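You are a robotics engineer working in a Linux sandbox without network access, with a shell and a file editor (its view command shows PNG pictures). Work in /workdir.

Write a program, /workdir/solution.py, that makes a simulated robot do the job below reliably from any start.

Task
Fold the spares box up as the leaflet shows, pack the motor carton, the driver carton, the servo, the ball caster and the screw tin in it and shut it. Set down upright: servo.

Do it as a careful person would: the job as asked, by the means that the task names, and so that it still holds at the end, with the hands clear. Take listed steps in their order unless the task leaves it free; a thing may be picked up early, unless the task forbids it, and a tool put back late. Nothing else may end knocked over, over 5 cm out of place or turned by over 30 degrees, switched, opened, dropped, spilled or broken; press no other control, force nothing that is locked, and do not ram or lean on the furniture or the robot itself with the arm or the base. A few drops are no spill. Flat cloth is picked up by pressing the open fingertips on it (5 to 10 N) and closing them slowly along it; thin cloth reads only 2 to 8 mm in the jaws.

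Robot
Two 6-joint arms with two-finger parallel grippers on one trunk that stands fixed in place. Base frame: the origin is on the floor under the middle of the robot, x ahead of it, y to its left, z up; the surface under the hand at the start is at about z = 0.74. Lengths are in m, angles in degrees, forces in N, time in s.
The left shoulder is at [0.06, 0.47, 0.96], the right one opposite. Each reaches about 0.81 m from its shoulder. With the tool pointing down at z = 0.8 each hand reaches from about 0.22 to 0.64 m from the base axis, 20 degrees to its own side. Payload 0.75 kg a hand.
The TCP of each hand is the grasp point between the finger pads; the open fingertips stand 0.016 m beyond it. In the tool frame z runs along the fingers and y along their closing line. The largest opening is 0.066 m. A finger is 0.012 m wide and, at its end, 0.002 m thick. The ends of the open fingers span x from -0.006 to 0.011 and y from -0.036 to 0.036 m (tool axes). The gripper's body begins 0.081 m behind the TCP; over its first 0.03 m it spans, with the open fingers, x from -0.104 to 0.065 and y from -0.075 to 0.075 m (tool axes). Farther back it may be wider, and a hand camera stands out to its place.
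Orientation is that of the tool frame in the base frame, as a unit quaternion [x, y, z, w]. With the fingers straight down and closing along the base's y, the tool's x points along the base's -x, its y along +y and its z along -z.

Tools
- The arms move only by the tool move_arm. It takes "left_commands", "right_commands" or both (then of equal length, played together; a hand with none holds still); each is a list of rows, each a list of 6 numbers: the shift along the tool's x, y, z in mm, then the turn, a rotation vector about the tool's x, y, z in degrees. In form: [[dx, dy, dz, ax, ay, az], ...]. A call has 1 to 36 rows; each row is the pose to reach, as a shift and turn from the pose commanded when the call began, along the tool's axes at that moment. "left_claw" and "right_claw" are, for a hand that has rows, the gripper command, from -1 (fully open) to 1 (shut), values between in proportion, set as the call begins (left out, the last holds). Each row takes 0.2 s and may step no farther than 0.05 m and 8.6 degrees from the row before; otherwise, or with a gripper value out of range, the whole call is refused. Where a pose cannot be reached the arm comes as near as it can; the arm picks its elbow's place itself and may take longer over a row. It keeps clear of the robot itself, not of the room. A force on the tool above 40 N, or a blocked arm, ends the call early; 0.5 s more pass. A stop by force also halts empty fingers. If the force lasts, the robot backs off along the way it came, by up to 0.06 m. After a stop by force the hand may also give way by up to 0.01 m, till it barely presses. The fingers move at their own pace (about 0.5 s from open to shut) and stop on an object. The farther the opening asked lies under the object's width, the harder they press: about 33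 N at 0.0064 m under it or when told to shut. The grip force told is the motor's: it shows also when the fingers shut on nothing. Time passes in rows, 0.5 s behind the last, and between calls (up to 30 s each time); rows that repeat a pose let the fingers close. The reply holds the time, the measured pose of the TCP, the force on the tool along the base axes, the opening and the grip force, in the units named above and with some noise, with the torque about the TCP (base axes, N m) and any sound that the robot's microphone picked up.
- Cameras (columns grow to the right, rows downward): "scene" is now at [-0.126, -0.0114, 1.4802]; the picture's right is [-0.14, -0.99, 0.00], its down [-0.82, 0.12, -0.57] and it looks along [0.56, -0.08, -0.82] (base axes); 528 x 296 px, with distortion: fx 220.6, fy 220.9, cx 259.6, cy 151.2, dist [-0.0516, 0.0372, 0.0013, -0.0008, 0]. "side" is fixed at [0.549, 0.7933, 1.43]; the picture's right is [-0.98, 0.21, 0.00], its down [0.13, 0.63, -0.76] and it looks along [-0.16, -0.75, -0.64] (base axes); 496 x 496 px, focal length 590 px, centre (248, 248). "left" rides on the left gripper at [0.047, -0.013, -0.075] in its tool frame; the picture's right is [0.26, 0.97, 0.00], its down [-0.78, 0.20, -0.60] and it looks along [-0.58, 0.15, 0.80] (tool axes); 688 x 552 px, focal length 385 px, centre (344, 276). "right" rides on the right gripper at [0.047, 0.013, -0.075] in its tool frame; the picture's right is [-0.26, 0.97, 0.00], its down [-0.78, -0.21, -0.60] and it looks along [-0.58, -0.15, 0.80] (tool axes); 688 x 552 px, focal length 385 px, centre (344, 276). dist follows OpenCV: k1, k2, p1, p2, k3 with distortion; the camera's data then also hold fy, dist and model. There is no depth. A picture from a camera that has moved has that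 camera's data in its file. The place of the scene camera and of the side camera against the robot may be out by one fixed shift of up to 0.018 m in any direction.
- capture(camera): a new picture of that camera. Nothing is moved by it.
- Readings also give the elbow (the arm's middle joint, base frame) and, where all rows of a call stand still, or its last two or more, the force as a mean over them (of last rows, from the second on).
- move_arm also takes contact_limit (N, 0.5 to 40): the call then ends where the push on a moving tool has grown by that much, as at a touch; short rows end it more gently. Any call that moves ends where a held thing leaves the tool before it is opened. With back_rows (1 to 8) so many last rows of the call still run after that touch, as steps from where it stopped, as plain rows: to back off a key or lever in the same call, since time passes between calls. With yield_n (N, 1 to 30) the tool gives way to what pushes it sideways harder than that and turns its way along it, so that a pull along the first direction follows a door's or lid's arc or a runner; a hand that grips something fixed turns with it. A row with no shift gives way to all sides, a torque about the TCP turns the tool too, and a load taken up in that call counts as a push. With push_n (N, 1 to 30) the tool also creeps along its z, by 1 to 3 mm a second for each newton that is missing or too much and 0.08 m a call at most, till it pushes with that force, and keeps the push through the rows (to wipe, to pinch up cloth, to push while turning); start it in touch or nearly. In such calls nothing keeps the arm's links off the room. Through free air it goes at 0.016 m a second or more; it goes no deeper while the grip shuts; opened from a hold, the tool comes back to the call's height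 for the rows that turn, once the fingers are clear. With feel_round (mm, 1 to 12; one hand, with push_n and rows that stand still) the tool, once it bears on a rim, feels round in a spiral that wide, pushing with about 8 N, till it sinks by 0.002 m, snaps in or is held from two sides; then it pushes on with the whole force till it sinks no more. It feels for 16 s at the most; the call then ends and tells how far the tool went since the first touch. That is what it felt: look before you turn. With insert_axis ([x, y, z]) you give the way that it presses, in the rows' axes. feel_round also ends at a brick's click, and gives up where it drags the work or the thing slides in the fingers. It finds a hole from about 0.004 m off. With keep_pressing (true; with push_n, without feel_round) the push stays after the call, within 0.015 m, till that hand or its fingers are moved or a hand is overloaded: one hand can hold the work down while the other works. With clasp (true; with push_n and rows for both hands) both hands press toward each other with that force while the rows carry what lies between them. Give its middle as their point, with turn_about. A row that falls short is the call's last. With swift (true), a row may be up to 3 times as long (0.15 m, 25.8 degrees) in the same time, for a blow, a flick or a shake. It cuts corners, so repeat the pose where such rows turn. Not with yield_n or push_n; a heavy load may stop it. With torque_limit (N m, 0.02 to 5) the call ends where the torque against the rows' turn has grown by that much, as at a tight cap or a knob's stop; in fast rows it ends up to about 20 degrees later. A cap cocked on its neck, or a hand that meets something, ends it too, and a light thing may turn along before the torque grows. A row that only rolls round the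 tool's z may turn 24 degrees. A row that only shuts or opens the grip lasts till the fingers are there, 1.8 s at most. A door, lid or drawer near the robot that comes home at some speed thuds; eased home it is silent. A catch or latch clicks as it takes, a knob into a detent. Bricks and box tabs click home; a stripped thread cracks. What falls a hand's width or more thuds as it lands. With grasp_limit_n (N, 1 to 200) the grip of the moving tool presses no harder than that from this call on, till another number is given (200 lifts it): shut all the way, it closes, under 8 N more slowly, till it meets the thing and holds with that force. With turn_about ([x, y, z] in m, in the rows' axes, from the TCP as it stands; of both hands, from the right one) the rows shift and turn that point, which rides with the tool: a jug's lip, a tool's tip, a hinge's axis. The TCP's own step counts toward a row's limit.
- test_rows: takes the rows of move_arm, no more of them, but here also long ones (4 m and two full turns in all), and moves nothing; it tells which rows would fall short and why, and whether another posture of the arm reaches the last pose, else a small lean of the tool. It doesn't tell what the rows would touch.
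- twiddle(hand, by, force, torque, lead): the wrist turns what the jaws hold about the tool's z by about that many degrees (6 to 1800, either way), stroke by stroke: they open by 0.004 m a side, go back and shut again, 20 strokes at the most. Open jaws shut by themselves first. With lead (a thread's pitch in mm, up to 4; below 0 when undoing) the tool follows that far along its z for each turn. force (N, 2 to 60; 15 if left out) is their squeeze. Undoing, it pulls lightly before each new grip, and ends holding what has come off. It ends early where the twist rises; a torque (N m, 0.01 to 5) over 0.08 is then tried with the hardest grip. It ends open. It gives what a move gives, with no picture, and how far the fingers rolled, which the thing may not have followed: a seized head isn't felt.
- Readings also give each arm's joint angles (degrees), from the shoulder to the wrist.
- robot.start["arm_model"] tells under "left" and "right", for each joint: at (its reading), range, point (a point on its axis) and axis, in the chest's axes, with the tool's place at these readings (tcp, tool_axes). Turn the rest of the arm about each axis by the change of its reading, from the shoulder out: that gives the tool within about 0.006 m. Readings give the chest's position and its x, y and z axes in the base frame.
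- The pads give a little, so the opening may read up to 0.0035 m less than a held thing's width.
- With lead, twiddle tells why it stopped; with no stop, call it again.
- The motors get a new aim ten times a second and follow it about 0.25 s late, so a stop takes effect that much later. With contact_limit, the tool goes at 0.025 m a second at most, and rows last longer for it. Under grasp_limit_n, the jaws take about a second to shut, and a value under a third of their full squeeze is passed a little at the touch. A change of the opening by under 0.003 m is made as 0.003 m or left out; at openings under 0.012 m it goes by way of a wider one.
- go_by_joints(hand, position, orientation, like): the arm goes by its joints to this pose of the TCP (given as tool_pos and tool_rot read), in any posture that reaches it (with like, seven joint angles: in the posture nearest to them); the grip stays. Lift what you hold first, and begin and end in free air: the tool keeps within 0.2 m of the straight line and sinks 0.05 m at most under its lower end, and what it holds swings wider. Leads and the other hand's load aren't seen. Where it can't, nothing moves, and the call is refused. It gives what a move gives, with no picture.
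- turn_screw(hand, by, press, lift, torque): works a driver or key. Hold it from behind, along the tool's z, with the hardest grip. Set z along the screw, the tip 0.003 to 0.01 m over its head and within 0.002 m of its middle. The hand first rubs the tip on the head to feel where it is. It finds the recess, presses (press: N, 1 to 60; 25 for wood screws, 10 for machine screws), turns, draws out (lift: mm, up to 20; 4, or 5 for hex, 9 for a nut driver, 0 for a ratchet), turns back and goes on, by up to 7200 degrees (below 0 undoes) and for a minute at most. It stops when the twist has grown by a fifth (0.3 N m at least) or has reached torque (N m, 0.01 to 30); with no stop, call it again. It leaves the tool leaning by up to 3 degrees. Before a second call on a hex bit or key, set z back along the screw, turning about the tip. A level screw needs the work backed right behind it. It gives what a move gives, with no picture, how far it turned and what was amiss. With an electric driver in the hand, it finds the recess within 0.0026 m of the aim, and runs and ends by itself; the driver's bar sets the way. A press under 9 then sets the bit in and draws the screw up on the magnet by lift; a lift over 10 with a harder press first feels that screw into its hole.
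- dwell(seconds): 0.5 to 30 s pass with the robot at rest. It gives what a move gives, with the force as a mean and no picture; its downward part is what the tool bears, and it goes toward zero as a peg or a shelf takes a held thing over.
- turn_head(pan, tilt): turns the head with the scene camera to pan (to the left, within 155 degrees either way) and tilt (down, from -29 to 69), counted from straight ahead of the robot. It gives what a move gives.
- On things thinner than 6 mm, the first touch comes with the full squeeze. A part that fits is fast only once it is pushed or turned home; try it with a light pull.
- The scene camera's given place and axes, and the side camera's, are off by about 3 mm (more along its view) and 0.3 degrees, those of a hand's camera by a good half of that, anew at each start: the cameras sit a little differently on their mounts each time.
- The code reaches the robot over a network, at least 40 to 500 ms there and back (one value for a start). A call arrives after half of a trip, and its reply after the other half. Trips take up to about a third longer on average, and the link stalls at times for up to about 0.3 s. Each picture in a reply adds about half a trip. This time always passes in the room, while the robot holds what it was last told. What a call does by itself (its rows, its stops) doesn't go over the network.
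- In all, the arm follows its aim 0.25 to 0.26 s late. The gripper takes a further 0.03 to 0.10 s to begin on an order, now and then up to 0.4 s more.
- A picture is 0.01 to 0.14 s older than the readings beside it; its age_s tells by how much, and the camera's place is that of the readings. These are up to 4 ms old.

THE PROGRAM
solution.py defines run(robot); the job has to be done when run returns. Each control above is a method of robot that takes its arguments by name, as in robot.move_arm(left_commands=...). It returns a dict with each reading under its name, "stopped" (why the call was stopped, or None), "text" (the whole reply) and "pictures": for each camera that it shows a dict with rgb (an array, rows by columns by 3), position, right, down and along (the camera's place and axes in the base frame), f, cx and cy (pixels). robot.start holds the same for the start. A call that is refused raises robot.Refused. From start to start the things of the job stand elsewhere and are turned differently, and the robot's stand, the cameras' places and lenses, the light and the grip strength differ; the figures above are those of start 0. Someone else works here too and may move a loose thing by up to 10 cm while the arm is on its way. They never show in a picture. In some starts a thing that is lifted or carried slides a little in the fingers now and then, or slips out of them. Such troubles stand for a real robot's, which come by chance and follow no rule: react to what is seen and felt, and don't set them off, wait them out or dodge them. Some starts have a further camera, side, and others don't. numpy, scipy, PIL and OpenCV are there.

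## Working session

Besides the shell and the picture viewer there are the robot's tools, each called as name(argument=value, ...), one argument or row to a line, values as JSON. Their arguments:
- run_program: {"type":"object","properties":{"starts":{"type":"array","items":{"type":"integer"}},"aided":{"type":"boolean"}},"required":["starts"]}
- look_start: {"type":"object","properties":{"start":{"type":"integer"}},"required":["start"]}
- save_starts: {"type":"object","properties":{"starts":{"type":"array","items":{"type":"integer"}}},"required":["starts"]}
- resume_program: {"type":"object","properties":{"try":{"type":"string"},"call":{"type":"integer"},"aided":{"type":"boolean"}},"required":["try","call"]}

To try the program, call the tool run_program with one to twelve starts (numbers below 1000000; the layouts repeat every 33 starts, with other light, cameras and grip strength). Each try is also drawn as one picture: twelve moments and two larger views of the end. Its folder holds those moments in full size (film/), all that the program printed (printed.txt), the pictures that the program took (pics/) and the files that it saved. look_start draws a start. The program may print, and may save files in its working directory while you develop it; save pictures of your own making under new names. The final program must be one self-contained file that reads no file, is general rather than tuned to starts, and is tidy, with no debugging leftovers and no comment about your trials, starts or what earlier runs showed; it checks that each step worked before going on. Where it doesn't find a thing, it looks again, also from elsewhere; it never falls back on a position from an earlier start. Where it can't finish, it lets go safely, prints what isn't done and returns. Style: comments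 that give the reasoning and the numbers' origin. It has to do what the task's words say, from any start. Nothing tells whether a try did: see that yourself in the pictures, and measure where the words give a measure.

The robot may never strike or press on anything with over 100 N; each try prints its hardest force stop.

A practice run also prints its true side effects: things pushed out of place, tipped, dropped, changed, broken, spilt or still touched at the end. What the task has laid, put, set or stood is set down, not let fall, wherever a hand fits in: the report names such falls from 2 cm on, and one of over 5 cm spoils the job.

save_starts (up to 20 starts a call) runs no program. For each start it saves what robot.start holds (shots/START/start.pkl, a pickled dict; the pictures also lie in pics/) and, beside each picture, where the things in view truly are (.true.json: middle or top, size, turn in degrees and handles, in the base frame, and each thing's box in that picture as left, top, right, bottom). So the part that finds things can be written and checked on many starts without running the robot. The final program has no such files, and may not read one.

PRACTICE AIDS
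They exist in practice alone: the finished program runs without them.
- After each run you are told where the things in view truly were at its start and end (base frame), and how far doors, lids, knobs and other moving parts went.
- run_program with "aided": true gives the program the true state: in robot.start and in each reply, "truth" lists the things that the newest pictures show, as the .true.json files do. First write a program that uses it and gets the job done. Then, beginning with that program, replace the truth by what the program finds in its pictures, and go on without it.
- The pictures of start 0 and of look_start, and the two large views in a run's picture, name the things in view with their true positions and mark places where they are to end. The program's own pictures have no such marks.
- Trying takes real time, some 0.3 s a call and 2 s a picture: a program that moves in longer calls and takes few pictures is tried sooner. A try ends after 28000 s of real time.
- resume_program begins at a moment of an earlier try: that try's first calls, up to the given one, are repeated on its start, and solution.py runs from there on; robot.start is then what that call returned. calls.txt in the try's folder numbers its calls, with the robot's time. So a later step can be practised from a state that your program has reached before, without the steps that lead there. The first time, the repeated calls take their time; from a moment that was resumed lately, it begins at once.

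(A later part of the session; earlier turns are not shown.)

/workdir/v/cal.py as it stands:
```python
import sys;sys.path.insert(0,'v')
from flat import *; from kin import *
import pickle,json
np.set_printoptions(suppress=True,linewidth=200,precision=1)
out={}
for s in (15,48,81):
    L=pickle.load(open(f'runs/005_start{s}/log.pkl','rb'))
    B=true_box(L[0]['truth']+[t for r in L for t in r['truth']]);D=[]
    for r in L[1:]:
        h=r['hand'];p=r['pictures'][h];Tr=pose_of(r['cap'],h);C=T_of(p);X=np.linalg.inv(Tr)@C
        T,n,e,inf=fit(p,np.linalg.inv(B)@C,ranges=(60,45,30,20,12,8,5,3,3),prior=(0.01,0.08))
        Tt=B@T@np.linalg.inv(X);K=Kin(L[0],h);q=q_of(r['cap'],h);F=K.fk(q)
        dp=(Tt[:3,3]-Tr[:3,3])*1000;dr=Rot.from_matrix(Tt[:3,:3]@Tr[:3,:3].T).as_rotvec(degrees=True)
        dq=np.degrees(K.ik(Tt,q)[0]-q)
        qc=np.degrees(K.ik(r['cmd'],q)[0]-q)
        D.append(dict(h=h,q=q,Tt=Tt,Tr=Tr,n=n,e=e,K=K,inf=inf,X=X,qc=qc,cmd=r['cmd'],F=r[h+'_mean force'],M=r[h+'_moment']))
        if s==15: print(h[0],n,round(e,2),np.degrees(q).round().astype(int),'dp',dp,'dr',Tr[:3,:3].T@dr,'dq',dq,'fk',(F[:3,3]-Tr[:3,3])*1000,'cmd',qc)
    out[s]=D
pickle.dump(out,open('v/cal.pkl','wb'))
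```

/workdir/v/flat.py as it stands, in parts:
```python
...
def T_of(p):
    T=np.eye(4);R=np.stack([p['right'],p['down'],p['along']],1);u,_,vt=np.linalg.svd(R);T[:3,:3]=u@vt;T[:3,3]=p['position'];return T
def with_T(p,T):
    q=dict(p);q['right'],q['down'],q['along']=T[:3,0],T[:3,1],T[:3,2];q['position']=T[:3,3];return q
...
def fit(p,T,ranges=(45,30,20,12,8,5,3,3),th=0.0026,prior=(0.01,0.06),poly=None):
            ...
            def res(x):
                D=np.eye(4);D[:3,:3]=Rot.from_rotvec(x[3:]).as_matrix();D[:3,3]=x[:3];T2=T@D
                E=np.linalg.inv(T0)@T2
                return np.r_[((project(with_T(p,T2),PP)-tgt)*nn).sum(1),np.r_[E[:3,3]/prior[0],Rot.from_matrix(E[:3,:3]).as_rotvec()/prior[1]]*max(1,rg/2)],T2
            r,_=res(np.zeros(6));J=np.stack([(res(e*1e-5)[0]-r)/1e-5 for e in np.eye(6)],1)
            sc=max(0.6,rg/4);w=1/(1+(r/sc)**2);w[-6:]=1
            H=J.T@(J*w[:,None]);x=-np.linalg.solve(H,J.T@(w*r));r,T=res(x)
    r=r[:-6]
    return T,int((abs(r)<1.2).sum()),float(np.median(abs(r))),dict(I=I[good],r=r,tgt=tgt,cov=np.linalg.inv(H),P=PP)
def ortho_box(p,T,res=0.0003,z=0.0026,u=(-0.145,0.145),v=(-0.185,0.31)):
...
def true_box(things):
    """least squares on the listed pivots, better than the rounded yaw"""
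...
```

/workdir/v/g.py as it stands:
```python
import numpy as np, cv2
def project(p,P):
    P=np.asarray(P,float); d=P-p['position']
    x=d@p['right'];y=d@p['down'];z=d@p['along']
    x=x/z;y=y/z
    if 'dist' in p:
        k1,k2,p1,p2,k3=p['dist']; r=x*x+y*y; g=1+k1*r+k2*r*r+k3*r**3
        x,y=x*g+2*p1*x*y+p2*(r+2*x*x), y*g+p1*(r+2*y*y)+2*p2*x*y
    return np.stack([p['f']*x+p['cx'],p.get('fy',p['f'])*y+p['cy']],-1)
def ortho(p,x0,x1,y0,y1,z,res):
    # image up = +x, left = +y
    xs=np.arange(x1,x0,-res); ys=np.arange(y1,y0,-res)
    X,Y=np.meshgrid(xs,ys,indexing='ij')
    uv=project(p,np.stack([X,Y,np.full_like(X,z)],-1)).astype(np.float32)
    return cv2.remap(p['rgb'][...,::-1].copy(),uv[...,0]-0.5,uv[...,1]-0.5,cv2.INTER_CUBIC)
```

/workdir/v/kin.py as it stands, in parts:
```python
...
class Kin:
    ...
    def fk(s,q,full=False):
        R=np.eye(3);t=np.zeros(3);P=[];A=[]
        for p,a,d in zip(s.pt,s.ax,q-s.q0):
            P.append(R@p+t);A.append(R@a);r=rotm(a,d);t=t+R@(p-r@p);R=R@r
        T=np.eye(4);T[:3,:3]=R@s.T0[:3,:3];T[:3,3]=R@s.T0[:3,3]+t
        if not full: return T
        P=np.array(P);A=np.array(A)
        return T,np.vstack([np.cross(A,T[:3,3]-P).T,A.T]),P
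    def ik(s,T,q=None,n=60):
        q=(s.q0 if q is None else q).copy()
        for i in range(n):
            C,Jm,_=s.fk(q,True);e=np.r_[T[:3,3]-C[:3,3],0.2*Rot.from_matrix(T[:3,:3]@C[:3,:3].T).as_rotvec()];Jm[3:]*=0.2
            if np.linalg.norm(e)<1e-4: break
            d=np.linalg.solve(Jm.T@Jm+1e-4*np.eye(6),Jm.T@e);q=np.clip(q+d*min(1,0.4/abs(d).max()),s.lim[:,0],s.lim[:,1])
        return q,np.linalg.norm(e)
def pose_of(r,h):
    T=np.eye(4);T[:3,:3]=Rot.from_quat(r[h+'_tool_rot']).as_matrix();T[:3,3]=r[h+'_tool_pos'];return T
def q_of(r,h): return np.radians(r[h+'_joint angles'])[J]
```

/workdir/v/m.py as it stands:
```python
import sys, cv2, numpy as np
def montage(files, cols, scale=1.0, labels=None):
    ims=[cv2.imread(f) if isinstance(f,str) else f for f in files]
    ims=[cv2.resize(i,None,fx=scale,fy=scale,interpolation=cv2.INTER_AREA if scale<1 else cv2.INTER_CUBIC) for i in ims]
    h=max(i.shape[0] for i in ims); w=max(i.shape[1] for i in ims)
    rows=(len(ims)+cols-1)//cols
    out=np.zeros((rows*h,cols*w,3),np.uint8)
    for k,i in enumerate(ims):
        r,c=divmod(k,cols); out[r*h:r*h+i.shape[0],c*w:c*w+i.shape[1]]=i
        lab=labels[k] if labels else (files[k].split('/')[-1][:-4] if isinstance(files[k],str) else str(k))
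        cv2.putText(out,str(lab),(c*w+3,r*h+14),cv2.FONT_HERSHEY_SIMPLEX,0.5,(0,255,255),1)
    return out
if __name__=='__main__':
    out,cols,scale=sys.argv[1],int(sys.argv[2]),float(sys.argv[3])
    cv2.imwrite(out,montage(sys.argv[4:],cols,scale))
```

```bash
cd /workdir; sed -i "s/pose_of(r\['cap'\],h)/pose_of(r,h)/; s/q_of(r\['cap'\],h)/q_of(r,h)/" v/cal.py; cat >> v/cal.py <<'EOF'
print(L[1]['cap'].keys())
for h in('left','right'):
    X=np.array([d['X'] for D in out.values() for d in D if d['h']==h]);print(np.array2string(X.mean(0),precision=5),np.array2string(X.std(0)[:3,3],precision=5))
EOF
python3 v/cal.py
```

```text
l 121 0.21 [ 42  23 107  34  38 -11] dp [ 0.6  3.4 -2.9] dr [-0.7  2.2  3.8] dq [-0.4  0.9 -1.5 -2.2  2.7 -2.2] fk [-0.3  0.1 -0.1] cmd [-0.2 -0.7  0.1 -0.6 -0.2  0.4]
l 140 0.15 [  36   38   68   20   66 -106] dp [ 0.6  4.3 -1.6] dr [2.1 0.7 3.2] dq [-0.   0.9 -1.8 -1.4  2.7 -2.6] fk [ 0.4  0.2 -0.2] cmd [-0.   0.7 -0.4 -0.6  0.1  0. ]
l 89 0.19 [ 59  39  72  12  57 -23] dp [ 4.3  5.2 -2.2] dr [-0.1  2.8  3.8] dq [-0.3  1.4 -2.4 -1.5  3.6 -3.1] fk [ 0.2 -0.1  0.6] cmd [ 0.   0.9 -0.4  0.3  0.2  0.1]
l 64 0.07 [44 39 84 25 40 54] dp [ 1.6  1.7 -3.3] dr [-2.9  0.5  3.1] dq [-0.1  1.5 -3.  -2.7  3.9 -0.9] fk [-0.3 -0.4 -0. ] cmd [-0.2 -1.1  0.  -0.3 -0.2  0.4]
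l 126 0.12 [ 52   9 111 -10  46  33] dp [ 6.   4.8 -2.6] dr [-2.   1.   3.8] dq [-0.5  1.1 -1.2 -1.4  1.8 -3.3] fk [-0.   0.2 -0.2] cmd [ 0.2 -0.9 -0.  -0.3  0.5 -0.2]
l 80 0.11 [ 64  34  95 -43  39  79] dp [8.1 2.3 1.4] dr [-2.3  0.   3.6] dq [-0.4  1.  -2.2  0.3  2.9 -4.6] fk [-0.3 -0.5  0.1] cmd [-0.   1.1 -0.8  0.4  0.2 -0.3]
l 91 0.07 [ 47  27 106  15  29  -9] dp [ 1.3  0.4 -3.2] dr [-0.9  2.2  3.5] dq [ 0.2  1.2 -1.9 -2.8  2.7 -0.9] fk [ 0.4 -0.3  0.7] cmd [-0.3 -1.1  0.3 -0.1  0.2 -0.2]
l 93 0.1 [ 53  26 111  52  16  25] dp [-0.6 -0.2 -4.6] dr [-1.7  1.3  3.8] dq [-0.3  1.  -1.4 -4.1  2.2 -0. ] fk [ 0.4 -0.2  0.6] cmd [ 0.2 -1.2  0.4  0.3 -0.4 -0.3]
l 127 0.25 [56 30 99 31 26 21] dp [-0.1  2.3 -5.5] dr [-1.7  1.6  4. ] dq [-0.2  1.  -1.5 -2.9  2.5 -1.4] fk [-0.6  0.2 -0.3] cmd [ 0.1  1.  -0.4  0.2 -0.  -0.7]
l 70 0.15 [40 30 96 37 46 52] dp [ 0.3  3.6 -2.8] dr [-2.4  0.5  3.5] dq [-0.3  1.  -1.7 -1.9  2.7 -2.3] fk [-0.2 -0.1  0. ] cmd [-0.2  0.9 -0.3 -0.2 -0.   0.3]
l 126 0.17 [ 53  23  98   7  38 -20] dp [ 2.8  6.2 -3.3] dr [0. 2. 4.] dq [-0.6  0.5 -0.7 -0.9  2.1 -3.9] fk [-0.1 -0.2 -0.2] cmd [ 0.2 -1.3  0.2 -0.4 -0.2 -0. ]
l 136 0.14 [ 73  59  38 -25  84 110] dp [ 4.   6.5 -0.8] dr [-1.1 -2.3  3.2] dq [ 0.   0.5 -0.3 -1.8  1.6 -3. ] fk [ 0.  -0.2  0.1] cmd [ 0.2  0.4  0.4  0.3 -0.2  0.3]
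l 115 0.2 [ 58  24 104   0  24  93] dp [ 3.3  3.7 -4.3] dr [-2.4 -0.6  3.8] dq [-0.3  0.9 -1.4 -1.1  2.9 -3.2] fk [ 0.5 -0.6  0.4] cmd [-0.4 -1.3  0.6  0.6 -0.5 -0.8]
l 121 0.14 [ 53  24 103  29  28  55] dp [-0.7  3.  -5.6] dr [-2.3  0.3  4.1] dq [-0.1  0.9 -0.9 -2.2  2.1 -2.2] fk [ 0.1 -0.5  0.8] cmd [-0.3  0.1 -0.2  0.6  0.  -0.4]
l 157 0.18 [58 40 52 -6 83 94] dp [ 4.6  5.7 -1.7] dr [-1.9 -1.6  3. ] dq [-0.2  1.4 -2.2 -1.4  2.8 -3.2] fk [-0.   0.3  0.1] cmd [ 0.1  0.9 -0.4 -0.3  0.1  0.1]
l 116 0.16 [54 38 67 12 71  9] dp [ 4.   7.5 -2.5] dr [-1.6  1.7  3.4] dq [-0.3  0.8 -1.1 -1.4  2.3 -3.3] fk [0.4 0.1 0.1] cmd [-0.2  0.4 -0.1  0.2  0.5 -0.4]
l 92 0.08 [ 62  30  99 -10  26  82] dp [ 5.9  5.6 -5. ] dr [-2.2 -0.2  4. ] dq [-0.6  1.  -1.1 -0.7  2.2 -3.9] fk [ 0.5 -0.2  1. ] cmd [ 0.  -1.4  0.2  0.7  0.1 -0.8]
l 87 0.08 [ 49  32  93 -14  52  34] dp [ 7.2  4.6 -2.2] dr [-2.4  0.8  3.5] dq [-0.3  1.6 -2.  -1.8  2.5 -2.8] fk [-0.  -0.5  0.5] cmd [-0.3  1.1 -0.4 -0.5  0.1 -0.1]
l 196 0.19 [ 59  16 126 -79  26  22] dp [8.9 2.  2.2] dr [-1.   1.4  4.3] dq [-0.6  0.5 -0.8 -1.   1.3 -4. ] fk [ 0.3 -0.4  0.5] cmd [-0.  -0.9  0.3 -0.4 -0.   0.2]
l 158 0.18 [ 48  28  77  -7  64 -56] dp [3.5 2.7 0.8] dr [1.  2.4 3.4] dq [ 0.1  1.5 -2.6 -1.5  3.4 -2.8] fk [ 0.  -0.2  0.5] cmd [-0.1  1.1 -0.8 -0.1  0.7  0. ]
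l 142 0.14 [ 39  47  54  16  84 -59] dp [ 3.6  4.6 -1.5] dr [1.1 2.3 2.9] dq [-0.1  2.  -3.5 -1.5  3.5 -2.5] fk [ 0.4 -0.   0.4] cmd [-0.1  0.7 -0.2 -0.2 -0.   0.2]
l 134 0.18 [ 42  32  87   3  41 -77] dp [ 2.3  3.9 -3. ] dr [1.8 1.2 3.8] dq [-0.3  1.  -1.7 -1.   2.7 -3.2] fk [ 0.1 -0.3  0.1] cmd [ 0.2 -1.5  0.2 -0.9 -0.3  0.5]
r 150 0.16 [58 28 88  6 46 -5] dp [ 0.5 -1.1  3.6] dr [-1.3 -0.9  2.1] dq [-0.7 -0.8  0.8  2.3 -0.8 -0.2] fk [-0.5 -0.1 -0.1] cmd [ 0.1  0.1 -0.1  1.  -0.6 -0.7]
r 130 0.1 [ 55  40  75  18  39 -86] dp [ 4.7 -2.6  5.6] dr [ 0.6 -1.2  2.1] dq [-0.9 -0.7  0.5  2.4 -0.4 -0.4] fk [-0.1 -0.7 -0.4] cmd [-0.2  0.3 -0.5  1.  -0.  -0.5]
r 126 0.1 [ 66  41  74 -14  36 -48] dp [ 2.1 -3.2  2. ] dr [-0.5 -0.9  2.1] dq [-0.8 -0.6  0.7  2.5 -0.4 -0.6] fk [-0.6 -0.   0.2] cmd [ 0.2  0.2 -0.7  0.7  0.1 -0.1]
r 188 0.1 [ 50  24  99  -1  34 -58] dp [ 2.4 -4.2  3.5] dr [-0.2 -1.3  2.3] dq [-1.2 -0.8  0.7  3.2 -0.5 -1.5] fk [-0.2  0.1  0. ] cmd [-0.1 -2.   0.6  0.7  0.  -0.3]
r 121 0.13 [ 51  43  53   2  69 -28] dp [-0.1 -1.   5.3] dr [-1.6 -1.4  1.1] dq [-0.8 -0.9  0.7  2.5 -0.4 -0.7] fk [-0.1 -0.4 -0.4] cmd [ 0.   0.1  0.   0.8 -0.3  0.1]
r 154 0.11 [ 47  39  60  -1  67 -63] dp [ 1.5 -1.2  3.5] dr [-0.6 -2.4  1.1] dq [-1.1 -0.4  0.1  2.8 -0.2 -1. ] fk [-0.4 -0.2 -0.4] cmd [-0.2 -2.6  1.   0.4 -0.7 -0.5]
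r 175 0.13 [ 71  32  78 -32  59 -39] dp [-1.8 -3.5 -1.9] dr [-1.7 -1.3  1.3] dq [-0.7 -0.6  0.7  2.6 -0.4 -0.5] fk [-0.3  0.3 -0. ] cmd [ 0.  -1.9  0.4  0.7 -0.1 -0.3]
r 98 0.09 [59 31 92  9 35 21] dp [ 2.6 -2.3  3.4] dr [-1.3 -0.5  2.4] dq [-0.8 -0.8  1.1  2.3 -1.2 -0.3] fk [-0.2  0.1  0. ] cmd [-0.2 -2.2  0.5  1.3 -0.3 -0.6]
r 154 0.1 [ 51  30  79  14  61 -35] dp [ 1.5 -0.   5.6] dr [-1.4 -1.9  1.5] dq [-1.  -0.6  0.3  2.8 -0.3 -0.6] fk [-0.2 -0.3 -0.4] cmd [-0.2 -1.4 -0.3  0.5  0.1 -0.4]
r 115 0.25 [50 47 63 18 74 61] dp [2.5 2.9 5.4] dr [-2.   1.9  1. ] dq [-0.9 -0.1 -0.2  2.7 -0.1 -0.6] fk [ 0.3 -0.2  0.5] cmd [-0.1  0.   0.2  0.6 -0.3 -0.1]
r 102 0.11 [54 47 48 11 71 47] dp [ 1.8 -0.1  3.5] dr [-2.4  0.8  0.8] dq [-0.9 -0.9  1.5  2.6 -1.6 -1. ] fk [-0.2  0.   0.6] cmd [ 0.1 -1.2 -0.4  0.5 -0.2 -0.2]
r 142 0.14 [55 46 52 20 81 85] dp [-0.   1.2  4.6] dr [-1.4  2.2  0.2] dq [-0.7 -1.   1.7  2.4 -1.5 -1.1] fk [ 0.2 -0.1  0.6] cmd [-0.1 -2.6  1.1  1.  -0.2  0. ]
r 90 0.14 [46 41 62  9 78 26] dp [1.8 0.7 2.4] dr [-2.9  0.2  0.5] dq [-1.1 -0.7  1.   2.7 -1.4 -1.2] fk [-0.2 -0.2 -0.1] cmd [-0.1 -2.5  0.8  0.2 -0.7 -0.4]
r 187 0.2 [ 59  22 101  26  24  55] dp [ 4.7 -3.2  3.2] dr [-1.4 -0.4  2.2] dq [-0.7 -0.7  1.1  2.2 -1.5 -0.5] fk [-0.6 -0.  -0.1] cmd [ 0.2 -1.9  0.3  1.  -0.2 -0.3]
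r 124 0.16 [ 62  22  99 -15  54  60] dp [-3.1 -2.5 -0.7] dr [-1.5  1.1  1.5] dq [-0.6 -0.9  1.4  2.1 -1.3 -0.3] fk [-0.1  0.1  0.2] cmd [ 0.2 -0.9 -0.   0.6 -0.2 -0.3]
r 130 0.16 [64 47 60  4 60 97] dp [ 0.7 -1.1  2.5] dr [-0.7  2.1  1.2] dq [-0.8 -1.   1.7  2.6 -1.6 -0.9] fk [ 0.2 -0.1  0.2] cmd [ 0.3  0.2 -0.3  0.8  0.  -0.1]
r 109 0.26 [52 47 49 -2 84 69] dp [-1.2  0.6  3.2] dr [-1.9  2.1  0.2] dq [-0.8 -1.2  1.6  2.6 -1.5 -0.9] fk [-0.1 -0.1  0.3] cmd [-0.1 -1.9 -0.1  0.3  0.  -0.3]
r 84 0.12 [50 53 55 25 66 17] dp [5.3 0.7 5.2] dr [-2.8 -0.3  1.1] dq [-1.2 -0.2  0.3  2.9 -0.5 -1.1] fk [-0.3  0.4  0.4] cmd [-0.2  0.3 -0.3  0.8  0.1 -0.5]
r 139 0.09 [ 66  37  78 -23  44 -21] dp [ 0.1 -3.2  0.6] dr [-1.4 -0.6  2. ] dq [-0.7 -0.6  0.7  2.4 -0.4 -0.2] fk [ 0.5 -0.5  0.6] cmd [ 0.3 -2.4  0.7  0.2 -0.6  0.1]
r 120 0.09 [ 46  45  69  24  54 -56] dp [ 4.4 -1.7  5.9] dr [-0.4 -2.2  1.8] dq [-1.1 -0.7  0.8  2.7 -0.6 -0.9] fk [-0.5  0.3  0.3] cmd [-0.1  0.4 -0.4  0.5  0.2 -0.2]
r 113 0.07 [ 54  40  79  22  39 -59] dp [ 5.  -2.1  5.4] dr [ 0.1 -1.6  2.2] dq [-1.  -0.7  0.7  2.7 -0.5 -0.7] fk [ 0.4 -0.1  0.3] cmd [ 0.2 -2.3  0.5  0.6 -0.4 -0.4]
r 104 0.16 [ 63  52  48 -21  76  23] dp [ 0.9 -1.5 -1.5] dr [-2.7  0.7  0.6] dq [-1.1 -0.5  0.7  2.8 -0.9 -1.1] fk [-0.5  0.2  0.3] cmd [ 0.1 -0.1  0.1  0.5 -0.3  0.3]
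dict_keys(['stopped', 'text', 'taken', 'truth'])
[[ 0.25588 -0.77565 -0.57697  0.04756]
 [ 0.96671  0.20517  0.15289 -0.01253]
 [-0.00021 -0.59689  0.80232 -0.07623]
 [ 0.       0.       0.       1.     ]] [0.00121 0.00111 0.00047]
[[-0.25585 -0.77567 -0.57695  0.0475 ]
 [ 0.96672 -0.20531 -0.15266  0.01276]
 [-0.00004 -0.59681  0.80238 -0.07509]
 [ 0.       0.       0.       1.     ]] [0.00102 0.00115 0.00052]
```

```bash
cd /workdir; cat > v/cal2.py <<'EOF'
import sys;sys.path.insert(0,'v')
from flat import *; from kin import *
import pickle,json
np.set_printoptions(suppress=True,linewidth=200,precision=1)
for s in range(8):
    d=pickle.load(open(f'shots/{s}/start.pkl','rb'));o=[]
    for h in('left','right'):
        K=Kin(d,h);X=np.linalg.inv(K.T0)@T_of(d['pictures'][h]);p=d['pictures'][h]
        o+=[X[:3,3]*1000,Rot.from_matrix(X[:3,:3]).as_euler('ZXZ',degrees=True).round(2).tolist(),p['f'],p['cx'],p['rgb'].shape]
    p=d['pictures']['scene']
    print(s,*o,p['f'],p['rgb'].shape,p['position'].round(2).tolist(),d['head pan, tilt'])
out=pickle.load(open('v/cal.pkl','rb'))
for s,D in out.items():
    for h in('left','right'):
        X=np.array([d['X'] for d in D if d['h']==h]);print(s,h,X.mean(0)[:3,3]*1000,X.std(0)[:3,3]*1000)
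from m import *
ims=[]
for s in range(8):
    im=cv2.imread(f'shots/{s}/pics/000_left.png');ims.append(im[130:270,170:510])
cv2.imwrite('v/a.png',montage(ims,4,1.3))
EOF
python3 v/cal2.py
```

```text
0 [ 45.2 -12.4 -76. ] [-104.8, 36.61, 179.98] 384.7 344.0 (552, 688, 3) [ 46.   13.7 -74.8] [-75.13, 36.61, 179.96] 384.7 344.0 (552, 688, 3) 220.6 (296, 528, 3) [-0.13, -0.01, 1.48] [-8.0, 55.5]
1 [ 46.6 -13.9 -76.1] [-104.97, 36.65, -179.92] 384.7 344.0 (552, 688, 3) [ 45.8  11.8 -74.9] [-75.29, 36.63, -179.93] 384.7 344.0 (552, 688, 3) 210.6 (296, 528, 3) [-0.13, 0.0, 1.47] [1.9, 59.7]
2 [ 48.5 -11.4 -76.1] [-104.88, 36.7, -179.98] 384.7 344.0 (552, 688, 3) [ 49.2  12.4 -74.6] [-75.24, 36.69, -179.95] 384.7 344.0 (552, 688, 3) 190.8 (296, 528, 3) [-0.13, 0.01, 1.48] [9.3, 56.3]
3 [ 48.9 -13.4 -76.1] [-104.95, 36.74, -179.91] 384.7 344.0 (552, 688, 3) [ 47.6  11.1 -75. ] [-75.31, 36.7, -179.86] 384.7 344.0 (552, 688, 3) 250.6 (296, 528, 3) [-0.12, -0.02, 1.49] [-11.4, 51.7]
4 [ 48.8 -11.4 -76.3] [-104.89, 36.67, 179.98] 384.7 344.0 (552, 688, 3) [ 48.7  12.3 -75.1] [-75.21, 36.71, 179.98] 384.7 344.0 (552, 688, 3) 217.9 (296, 528, 3) [-0.11, -0.01, 1.5] [-4.0, 43.5]
5 [ 48.4 -11.3 -75.2] [-104.83, 36.71, -179.97] 384.7 344.0 (552, 688, 3) [ 48.1  13.7 -75. ] [-75.24, 36.69, -179.9] 384.7 344.0 (552, 688, 3) 194.4 (296, 528, 3) [-0.13, -0.01, 1.48] [-9.3, 57.0]
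6 [ 48.4 -13.8 -75.9] [-104.87, 36.62, -179.91] 384.7 344.0 (552, 688, 3) [ 47.   10.8 -75. ] [-75.19, 36.59, -179.95] 384.7 344.0 (552, 688, 3) 188.0 (296, 528, 3) [-0.13, 0.01, 1.48] [5.3, 58.5]
7 [ 48.3 -14.2 -76. ] [-105.08, 36.65, -179.77] 384.7 344.0 (552, 688, 3) [ 46.9  10.9 -74.9] [-75.4, 36.61, -179.79] 384.7 344.0 (552, 688, 3) 241.0 (296, 528, 3) [-0.12, -0.02, 1.49] [-11.9, 51.0]
15 left [ 48.2 -12.7 -76.4] [0.7 1.1 0.3]
15 right [ 48.   13.  -75.3] [0.7 1.2 0.4]
48 left [ 47.  -11.5 -76.4] [1.3 0.7 0.4]
48 right [ 46.6  13.3 -74.5] [1.  0.7 0.3]
81 left [ 47.5 -13.4 -75.9] [1.2 0.6 0.4]
81 right [ 47.9  12.  -75.4] [0.7 1.  0.3]
```

View /workdir/v/a.png

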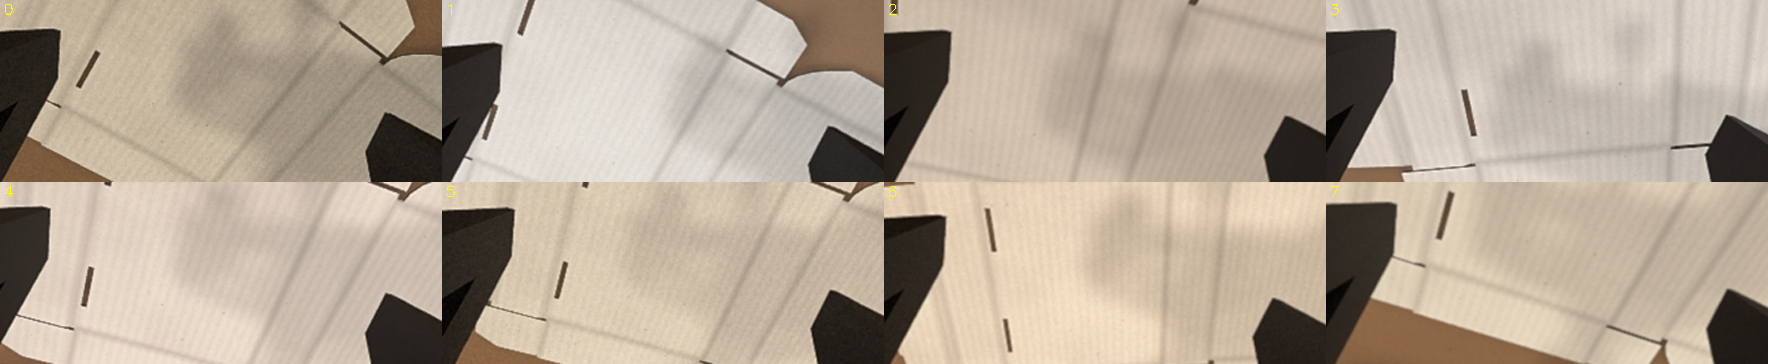

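```bash
cd /workdir; sed -i 's/return T,int((abs(r)<1.2).sum()),float(np.median(abs(r))),dict(I=I\[good\],/return T,int((abs(r)<1.2).sum()),float(np.median(abs(r))),dict(nn=nn,I=I[good],/' v/flat.py; python3 v/cal.py >/dev/null; cat > v/cal3.py <<'EOF'
import sys;sys.path.insert(0,'v')
from flat import *; from kin import *
from scipy.optimize import least_squares
import pickle,json
np.set_printoptions(suppress=True,linewidth=200,precision=2)
out=pickle.load(open('v/cal.pkl','rb'))
def se(x):
    D=np.eye(4);D[:3,:3]=Rot.from_rotvec(x[3:]).as_matrix();D[:3,3]=x[:3];return D
def X0(h):
    sg=1 if h=='left' else -1;T=np.eye(4);T[:3,:3]=Rot.from_euler('ZXZ',[-90-14.83*sg,36.65,180],degrees=True).as_matrix();T[:3,3]=0.0474,-0.0126*sg,-0.0753;return T
def grav(K,q):
    T,Jm,P=K.fk(q,True);A=Jm[3:].T
    coms=[(1,(P[1]+P[2])/2+0.1*(P[2]-P[1]),0.8),(2,(P[2]+P[3])/2,0.32),(3,(P[3]+P[4])/2,0.41),(4,(P[4]+P[5])/2,0.12),(5,(T@[-0.02,0,-0.1,1])[:3],0.6)]
    tau=np.zeros(6)
    for k,c,m in coms:
        for j in range(k+1): tau[j]+=A[j]@np.cross(c-P[j],[0,0,-9.81*m])
    return tau
cam=dict(f=384.7,cx=344.,cy=276.)
def run(mode):
  for s,D in out.items():
    L=pickle.load(open(f'runs/005_start{s}/log.pkl','rb'));B=true_box(L[0]['truth']+[t for r in L for t in r['truth']])
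    for h in('left','right'):
        d=[e for e in D if e['h']==h and e['n']>60];K=d[0]['K']
        for e in d: e['tau']=grav(K,e['q']);e['qq']=K.ik(e['Tr'],e['q'])[0];e['ok']=abs(e['inf']['r'])<1
        def pose(x,e):
            dq=x[:6].copy()
            if mode>=1: dq+=x[12:18]*e['tau']
            if mode==2: dq+=x[18:24]*np.tanh(e['tau']/0.05)
            if mode==3: dq+=x[18:24]*np.tanh(e['qc']/0.2)
            if mode==4: dq+=x[18:24]*np.sin(e['q'])+x[24:30]*np.cos(e['q'])
            T=K.fk(e['qq']+dq)
            if mode==5: T[:3,3]+=x[18:21]*0.1
            return T
        def res(x,pr=True):
            R=[]
            for e in d:
                C=np.linalg.inv(B)@pose(x,e)@X0(h)@se(x[6:12]);i=e['inf'];k=e['ok']
                R.append(((project(with_T(cam,C),i['P'][k])-i['tgt'][k])*i['nn'][k]).sum(1))
            if not pr: return R
            return np.concatenate(R+[x[:6]/0.05,x[6:9]/0.002,x[9:12]/0.005,x[12:]/0.02])
        x=least_squares(res,np.zeros(30),x_scale=0.01).x
        R=res(x,False);print(mode,s,h[0],'rms %.2f'%np.sqrt(np.mean(np.concatenate(R)**2)),'o',np.degrees(x[:6]),'m',x[6:9]*1e3,np.degrees(x[9:12]),*(['c',np.degrees(x[12:18])] if mode else []),*([np.degrees(x[18:24])] if mode>1 else []))
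if __name__=='__main__':
    for m in (0,1,2,3,4,5): run(m)
EOF
python3 v/cal3.py
```

```text
0 15 l rms 1.22 o [-0.07  0.77 -0.77 -1.4   1.89 -2.74] m [ 0.51  2.37 -1.15] [-0.01  0.06  0.07]
0 15 r rms 0.77 o [-0.89 -0.39  0.77  2.82 -0.82 -0.98] m [-0.77  2.24 -2.17] [0.13 0.14 0.11]
0 48 l rms 1.26 o [-0.08  0.75 -0.75 -1.38  1.88 -2.5 ] m [-2.2   1.89 -1.57] [0.1  0.08 0.14]
0 48 r rms 0.73 o [-0.9  -0.47  0.88  2.84 -0.89 -0.93] m [-0.73  0.14 -1.12] [-0.12 -0.22 -0.16]
0 81 l rms 1.33 o [-0.07  0.73 -0.72 -1.4   1.86 -2.63] m [-0.43  0.08 -1.96] [-0.08  0.03  0.06]
0 81 r rms 0.74 o [-0.88 -0.44  0.82  2.8  -0.86 -0.96] m [-1.78  0.2  -0.31] [0.03 0.25 0.21]
1 15 l rms 0.96 o [-0.1   1.38 -1.12 -1.34  1.92 -2.79] m [ 0.71  3.09 -2.6 ] [0.   0.05 0.06] c [-0.   -0.04  0.   -0.64  0.35 -0.42]
1 15 r rms 0.70 o [-0.9  -0.76  1.13  2.81 -0.79 -0.97] m [-0.53  2.2  -2.02] [0.15 0.13 0.1 ] c [ 0.    0.04 -0.1   0.07 -0.11  0.73]
1 48 l rms 0.99 o [-0.1   1.45 -1.13 -1.33  1.94 -2.54] m [-1.99  2.61 -3.13] [0.09 0.06 0.12] c [ 0.   -0.05  0.01 -0.61  0.24  0.12]
1 48 r rms 0.64 o [-0.9  -0.9   1.02  2.82 -0.91 -0.91] m [-0.58  0.   -0.71] [-0.09 -0.23 -0.17] c [-0.    0.04 -0.    0.1  -0.07 -0.08]
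1 81 l rms 1.02 o [-0.1   1.44 -1.08 -1.34  1.91 -2.69] m [-0.19  0.69 -3.35] [-0.1   0.01  0.04] c [ 0.   -0.05  0.   -0.54  0.38  0.13]
1 81 r rms 0.66 o [-0.89 -1.01  0.94  2.78 -0.95 -0.95] m [-1.68 -0.12  0.52] [0.06 0.25 0.21] c [-0.    0.05  0.03  0.14  0.14 -0.37]
2 15 l rms 0.92 o [-0.07  1.13 -0.94 -1.37  1.85 -2.79] m [ 0.82  3.03 -2.17] [0.04 0.06 0.07] c [ 0.   -0.04  0.04 -0.35  0.73 -0.47] [-0.    0.18 -0.15 -0.07 -0.13 -0.03]
2 15 r rms 0.69 o [-0.91 -0.7   0.97  2.82 -0.74 -0.98] m [-0.5   2.14 -1.92] [0.15 0.13 0.1 ] c [-0.    0.05 -0.09 -0.14  0.05  2.33] [ 0.   -0.11  0.15  0.04 -0.09 -0.12]
2 48 l rms 0.97 o [-0.09  1.23 -0.97 -1.34  1.89 -2.54] m [-1.91  2.58 -2.86] [0.12 0.07 0.13] c [-0.   -0.05  0.03 -0.39  0.45  0.66] [-0.    0.2  -0.16 -0.06 -0.07 -0.07]
2 48 r rms 0.63 o [-0.91 -0.82  0.94  2.83 -0.9  -0.92] m [-0.5  -0.13 -0.63] [-0.1  -0.23 -0.17] c [ 0.    0.04 -0.02 -0.39 -0.04  0.83] [-0.   -0.13  0.15  0.08 -0.03 -0.07]
2 81 l rms 1.00 o [-0.07  1.19 -0.91 -1.36  1.85 -2.69] m [-0.09  0.66 -2.97] [-0.06  0.02  0.05] c [-0.   -0.06  0.03 -0.31  0.75 -0.43] [-0.    0.19 -0.15 -0.06 -0.12  0.02]
2 81 r rms 0.65 o [-0.89 -0.9   0.83  2.79 -0.93 -0.96] m [-1.65 -0.17  0.57] [0.05 0.25 0.21] c [ 0.    0.05  0.03 -0.14  0.19  1.93] [ 0.   -0.14  0.13  0.05 -0.04 -0.17]
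3 15 l rms 0.93 o [-0.08  1.45 -1.2  -1.35  1.9  -2.79] m [ 0.86  2.8  -2.47] [-0.02  0.05  0.05] c [-0.   -0.05  0.05 -0.78  0.26 -1.18] [ 0.02  0.03  0.04  0.03  0.01 -0.03]
3 15 r rms 0.69 o [-0.9  -0.72  0.95  2.79 -0.8  -0.95] m [-0.52  2.13 -1.97] [0.15 0.12 0.09] c [-0.    0.04 -0.04  0.06 -0.08  0.56] [0.   0.01 0.02 0.03 0.03 0.04]
3 48 l rms 0.97 o [-0.11  1.49 -1.15 -1.32  1.94 -2.58] m [-1.94  2.49 -3.09] [0.07 0.06 0.12] c [-0.   -0.05  0.01 -0.69  0.31  0.05] [ 0.01  0.01 -0.01  0.05 -0.01 -0.03]
3 48 r rms 0.62 o [-0.9  -0.91  0.96  2.88 -0.91 -0.92] m [-0.57 -0.15 -0.44] [-0.09 -0.23 -0.17] c [ 0.    0.04  0.03  0.12  0.02 -0.54] [ 0.01  0.02  0.03 -0.05  0.05  0.02]
3 81 l rms 1.00 o [-0.09  1.49 -1.09 -1.31  1.92 -2.67] m [-0.28  0.64 -3.33] [-0.12  0.01  0.05] c [-0.   -0.06  0.01 -0.56  0.3  -0.45] [-0.    0.01  0.02  0.06  0.02  0.02]
3 81 r rms 0.62 o [-0.89 -0.9   0.89  2.75 -0.92 -0.97] m [-1.57 -0.29  0.64] [0.03 0.23 0.2 ] c [ 0.    0.03  0.04  0.18  0.12 -0.55] [ 0.01  0.02  0.01  0.05  0.01 -0.03]
4 15 l rms 0.82 o [ 0.12  0.23 -0.58 -1.83  1.73 -2.77] m [ 0.79  2.8  -2.7 ] [-0.01  0.04  0.05] c [ 0.    0.13  0.1  -1.54 -0.02  0.33] [-0.06 -0.43 -0.92 -0.38  0.06  0.11]
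4 15 r rms 0.57 o [ 0.06  0.06 -0.69  3.33 -0.69 -1.14] m [-0.04  0.36 -0.2 ] [0.09 0.04 0.02] c [ 0.   -0.25  0.44 -0.22 -0.79  0.26] [-0.67  1.56  0.26 -0.22 -0.24  0.1 ]
4 48 l rms 0.91 o [ 0.21  0.39 -0.51 -1.66  1.85 -2.57] m [-1.86  2.49 -3.33] [0.1  0.05 0.11] c [ 0.    0.11  0.03 -1.34 -0.01  0.71] [-0.18 -0.49 -0.76 -0.31 -0.06  0.09]
4 48 r rms 0.58 o [ 0.55  0.03 -0.82  2.75 -1.18 -0.94] m [-0.25 -1.33  0.64] [-0.14 -0.28 -0.21] c [ 0.   -0.35  0.67 -0.02 -0.81 -0.15] [-1.1   2.43 -0.26 -0.1   0.18  0.04]
4 81 l rms 0.90 o [-0.2   0.71 -0.71 -1.87  1.83 -2.71] m [-0.14  0.73 -3.62] [-0.08 -0.    0.03] c [-0.    0.11  0.09 -1.36  0.02  0.32] [ 0.18 -0.53 -0.77 -0.34  0.03  0.14]
4 81 r rms 0.56 o [ 0.23  0.86 -1.62  2.42 -0.94 -1.03] m [-1.24 -1.56  2.1 ] [-0.01  0.19  0.15] c [-0.   -0.34  0.8   0.14 -0.53 -0.9 ] [-0.77  1.88  0.19 -0.02 -0.    0.05]
5 15 l rms 0.70 o [ 0.58  1.38 -0.73 -1.28  1.75 -2.26] m [ 0.43  0.31 -0.24] [-0.19  0.02  0.03] c [ 0.   -0.06  0.04  0.27  0.21  1.26] [3.84 1.78 2.41 0.   0.   0.  ]
5 15 r rms 0.67 o [-0.95  0.09  0.62  2.81 -0.84 -1.  ] m [-0.14  1.23 -1.05] [0.1  0.1  0.07] c [-0.   -0.   -0.12  0.07  0.19  1.4 ] [-1.04 -1.26  1.49  0.    0.    0.  ]
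5 48 l rms 0.69 o [ 0.63  1.12 -0.53 -1.26  1.8  -1.97] m [-2.3   0.21 -1.17] [-0.08  0.03  0.1 ] c [ 0.   -0.05  0.02  0.24  0.05  1.61] [4.36 1.67 1.65 0.   0.   0.  ]
5 48 r rms 0.62 o [-0.99 -0.27  0.62  2.81 -0.92 -0.97] m [-0.34 -0.42 -0.29] [-0.12 -0.25 -0.19] c [ 0.    0.01 -0.03  0.02  0.12  0.25] [-1.1  -0.77  0.76  0.    0.    0.  ]
5 81 l rms 0.77 o [ 0.6   1.34 -0.62 -1.28  1.76 -2.14] m [-0.48 -1.9  -1.22] [-0.29 -0.03  0.02] c [-0.   -0.07  0.03  0.33  0.21  1.75] [4.01 1.73 2.12 0.   0.   0.  ]
5 81 r rms 0.63 o [-0.91 -0.49  0.6   2.78 -0.91 -0.95] m [-1.34 -0.43  0.65] [0.03 0.22 0.18] c [-0.    0.02  0.    0.03  0.21  0.04] [-0.66 -0.95  0.29  0.    0.    0.  ]
```

```bash
cd /workdir; cat > v/cal4.py <<'EOF'
import sys;sys.path.insert(0,'v')
from cal3 import *
import matplotlib
EOF
python3 -c "import matplotlib" 2>&1 | tail -1; cat > v/cal4.py <<'EOF'
import sys;sys.path.insert(0,'v')
from cal3 import *
for s,D in out.items():
  for h in('left','right'):
    d=[e for e in D if e['h']==h];K=d[0]['K'];T=[];Q=[];G=[];S=[];qp=K.q0
    for e in d:
        _,Jm,_=K.fk(e['q'],True);T.append(Jm.T@np.r_[e['F'],e['M']]);Q.append(e['qc']);G.append(grav(K,e['q']));S.append(np.sign(e['q']-qp));qp=e['q']
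    T,Q,G,S=map(np.array,(T,Q,G,S))
    if s==15 and h=='left':
        for a,b,c,g in zip(T,Q,S,G): print(a,b,c.astype(int),g[1:5])
    o=[]
    for j in range(6):
        A=np.c_[T[:,j],np.ones(len(T))];c,*_=np.linalg.lstsq(A,Q[:,j],rcond=None);o.append('k%.0f off%.2f sd%.2f'%(-57.3/c[0],c[1],(A@c-Q[:,j]).std()))
    print(s,h,' | '.join(o))
EOF
python3 v/cal4.py
```

```text
ModuleNotFoundError: No module named 'matplotlib'
[-0.58  0.46 -2.72  0.21 -1.48 -0.06] [-0.15 -0.68  0.12 -0.62 -0.2   0.41] [-1 -1  1  1 -1 -1] [ 6.17  2.95 -0.15  0.17]
[ 1.26  1.26  4.57 -0.09  3.1   0.09] [-0.02  0.7  -0.36 -0.58  0.09  0.04] [-1  1 -1 -1  1 -1] [ 7.78  3.37 -0.3   0.04]
[ 0.28  0.99  4.17 -0.11  2.74  0.05] [ 0.04  0.92 -0.44  0.27  0.25  0.08] [ 1  1  1 -1 -1  1] [ 7.93  3.45 -0.13  0.23]
[-0.49  0.77 -3.34  0.22 -2.21 -0.04] [-0.16 -1.14  0.02 -0.31 -0.21  0.4 ] [-1  0  1  1 -1  1] [ 7.61  3.13 -0.06  0.22]
[-0.02  0.55 -3.44 -0.06 -2.5   0.1 ] [ 0.17 -0.86 -0.01 -0.34  0.48 -0.24] [ 1 -1  1 -1  1 -1] [5.23 3.22 0.12 0.24]
[-1.04  0.04  3.09  0.47  1.63  0.02] [-0.01  1.14 -0.77  0.36  0.21 -0.33] [ 1  1 -1 -1 -1  1] [7.08 2.96 0.27 0.05]
[ 0.14  1.23 -3.28  0.11 -2.24 -0.07] [-0.28 -1.14  0.26 -0.07  0.15 -0.18] [-1 -1  1  1 -1 -1] [ 6.42  2.82 -0.05  0.29]
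[-0.58  2.26 -1.4   0.   -0.72 -0.08] [ 0.19 -1.23  0.38  0.34 -0.37 -0.29] [ 1 -1  1  1 -1  1] [ 6.24  2.72 -0.02  0.22]
[ 0.24 -0.11  3.2  -0.14  1.48  0.11] [ 0.08  0.97 -0.38  0.21 -0.03 -0.72] [ 1  1 -1 -1  1 -1] [ 6.85  3.04 -0.04  0.31]
[ 1.34  0.11  3.49 -0.59  2.01 -0.16] [-0.23  0.88 -0.29 -0.19 -0.02  0.34] [-1  1 -1  1  1  1] [ 6.78  2.94 -0.14  0.07]
[-0.47  0.87 -3.37  0.16 -2.33  0.12] [ 0.19 -1.28  0.22 -0.43 -0.19 -0.01] [ 1 -1  1 -1 -1 -1] [ 6.57  3.29 -0.07  0.33]
[-1.88  1.87  4.48  0.03  4.23 -0.02] [ 0.18  0.43  0.38  0.26 -0.19  0.27] [ 1  1 -1 -1  1  1] [ 8.82  3.37  0.37 -0.05]
[ 0.31  1.47 -2.72 -0.01 -1.51 -0.04] [-0.4  -1.34  0.61  0.63 -0.55 -0.84] [-1 -1  1  1 -1 -1] [6.35 3.01 0.09 0.3 ]
[ 0.58  1.94  2.89 -0.27  1.01 -0.05] [-0.26  0.06 -0.24  0.64  0.04 -0.39] [-1 -1 -1  1  1 -1] [ 6.4   3.08 -0.03  0.28]
[-0.54  1.15  3.99  0.05  3.2  -0.  ] [ 0.13  0.9  -0.4  -0.32  0.15  0.07] [ 1  1 -1 -1  1  1] [8.   3.48 0.18 0.05]
[ 0.19 -1.48 -2.15  0.14 -1.19 -0.01] [-0.23  0.45 -0.09  0.25  0.46 -0.37] [-1 -1  1  1 -1 -1] [ 7.87  3.47 -0.1   0.15]
[-0.33  1.28 -3.42 -0.12 -1.91  0.02] [ 0.03 -1.37  0.18  0.74  0.13 -0.83] [ 1 -1  1 -1 -1  1] [6.8  2.95 0.12 0.27]
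[-0.51  0.67  4.12  0.38  2.32  0.11] [-0.29  1.12 -0.36 -0.5   0.1  -0.05] [-1  1 -1 -1  1 -1] [6.9  2.97 0.14 0.12]
[ 0.79  1.55 -2.53 -0.34 -0.98  0.08] [-0.04 -0.88  0.28 -0.38 -0.03  0.2 ] [ 1 -1  1 -1 -1 -1] [ 5.16  2.47  0.12 -0.08]
[-0.04  0.18  3.23  0.14  2.2   0.05] [-0.09  1.14 -0.8  -0.13  0.66  0.01] [-1  1 -1  1  1 -1] [ 7.18  3.49 -0.03  0.18]
[ 1.32  1.9   4.81 -0.29  3.54 -0.04] [-0.08  0.72 -0.19 -0.25 -0.    0.22] [-1  1 -1  1  1 -1] [ 8.31  3.38 -0.27 -0.  ]
[-0.52  0.95 -3.65  0.07 -2.44  0.11] [ 0.21 -1.51  0.22 -0.91 -0.34  0.49] [ 1 -1  1 -1 -1 -1] [ 7.23  3.26 -0.12  0.25]
15 left k613 off-0.05 sd0.17 | k139 off0.28 sd0.94 | k783 off-0.04 sd0.27 | k246 off-0.06 sd0.44 | k-2025 off0.02 sd0.28 | k142 off-0.07 sd0.38
15 right k801 off0.01 sd0.16 | k-143 off-1.57 sd1.02 | k602 off0.21 sd0.24 | k376 off0.65 sd0.27 | k-1635 off-0.22 sd0.24 | k-134 off-0.27 sd0.25
48 left k470 off0.05 sd0.22 | k120 off0.24 sd0.90 | k609 off-0.01 sd0.34 | k998 off0.05 sd0.45 | k-870 off-0.02 sd0.32 | k-997 off-0.03 sd0.32
48 right k841 off-0.03 sd0.21 | k-159 off-1.74 sd1.07 | k920 off0.76 sd0.60 | k105 off0.58 sd0.27 | k-15400 off-0.52 sd0.42 | k58 off-0.32 sd0.30
81 left k636 off-0.03 sd0.14 | k120 off0.26 sd0.91 | k643 off-0.01 sd0.25 | k-725 off-0.23 sd0.45 | k-1284 off-0.17 sd0.24 | k-290 off-0.01 sd0.44
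81 right k978 off0.03 sd0.16 | k-134 off-1.40 sd1.05 | k600 off0.26 sd0.29 | k266 off0.37 sd0.30 | k-1192 off-0.24 sd0.29 | k139 off-0.23 sd0.31
```

```bash
cd /workdir; cat > solution.py <<'EOF'
import numpy as np, pickle, sys
sys.path.insert(0,'/workdir/v')
from kin import *
np.set_printoptions(suppress=True,linewidth=200,precision=2)
def run(robot):
    s=robot.start
    cmd={h:pose_of(s,h) for h in('left','right')}
    K={h:Kin(s,h) for h in cmd}
    log=[s]
    def rel(h,T):
        E=np.linalg.inv(cmd[h])@T; return np.r_[E[:3,3]*1000,Rot.from_matrix(E[:3,:3]).as_rotvec(degrees=True)]
    def rep(h,r,tag):
        r['cmd']=cmd[h]; r['hand']=h; log.append(r)
        q=K[h].ik(pose_of(r,h),q_of(r,h))[0]; qc=K[h].ik(cmd[h],q)[0]
        print(tag,r['clock'],np.degrees(q),np.degrees(qc-q),r[h+'_contact_force'],r['stopped'])
    def go(h,T,hold=2,**k):
        x=rel(h,T); n=int(max(np.linalg.norm(x[:3])/40,np.linalg.norm(x[3:])/8))+1
        rows=[list(x*(i+1)/n) for i in range(n)]; rows+=[rows[-1]]*hold
        r=robot.move_arm(**{h+'_commands':rows},**k); cmd[h]=T; rep(h,r,'go'); return r
    def gj(h,T):
        r=robot.go_by_joints(hand=h,position=list(T[:3,3]),orientation=list(Rot.from_matrix(T[:3,:3]).as_quat())); cmd[h]=T; rep(h,r,'gj'); return r
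    D=Rot.from_quat([0,1,0,0])
    def mk(p,R):
        T=np.eye(4);T[:3,:3]=R.as_matrix();T[:3,3]=p;return T
    gj('left',mk([0.3,0.4,1.0],D))
    T=mk([0.40,-0.08,0.86],Rot.from_euler('z',45,degrees=True)*Rot.from_euler('y',-30,degrees=True)*D)
    r=gj('right',T); print(r['text'])
    h='right';q0=K[h].ik(T,q_of(r,h))[0]
    for d in (3,3.5,4,4,3,2,1,0,-1,-1.3,-1.6,-1.6,0,1,2,3,-3):
        go(h,K[h].fk(q0+np.radians(d)*np.array([1,-1,1,1,1,1])),hold=0)
    r=robot.dwell(seconds=10);rep(h,r,'dw')
    # finger shape
    R0=Rot.from_euler('z',45,degrees=True)*Rot.from_euler('y',-45,degrees=True)*D
    P=np.array([0.36,-0.04,0.90])
    gj('right',mk(P,R0))
    RL=Rot.from_euler('z',-45,degrees=True)*Rot.from_euler('y',-80,degrees=True)*D
    ax=RL.apply([-0.45,0.12,0.89]); c=P-R0.apply([0,0,0.04])-ax*0.24
    gj('left',mk(c-RL.apply([0.047,-0.013,-0.075]),RL))
    for a,cl in ((0,-1),(45,-1),(90,-1),(90,1),(0,1),(-45,1),(-90,1),(-90,0)):
        r=go('right',mk(P,R0*Rot.from_euler('z',a,degrees=True)),hold=4,right_claw=cl)
        r['pictures']={**robot.capture(camera='left')['pictures'],**robot.capture(camera='right')['pictures']}
    pickle.dump(log,open('log.pkl','wb'))
EOF
```

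```text
(no output)
```

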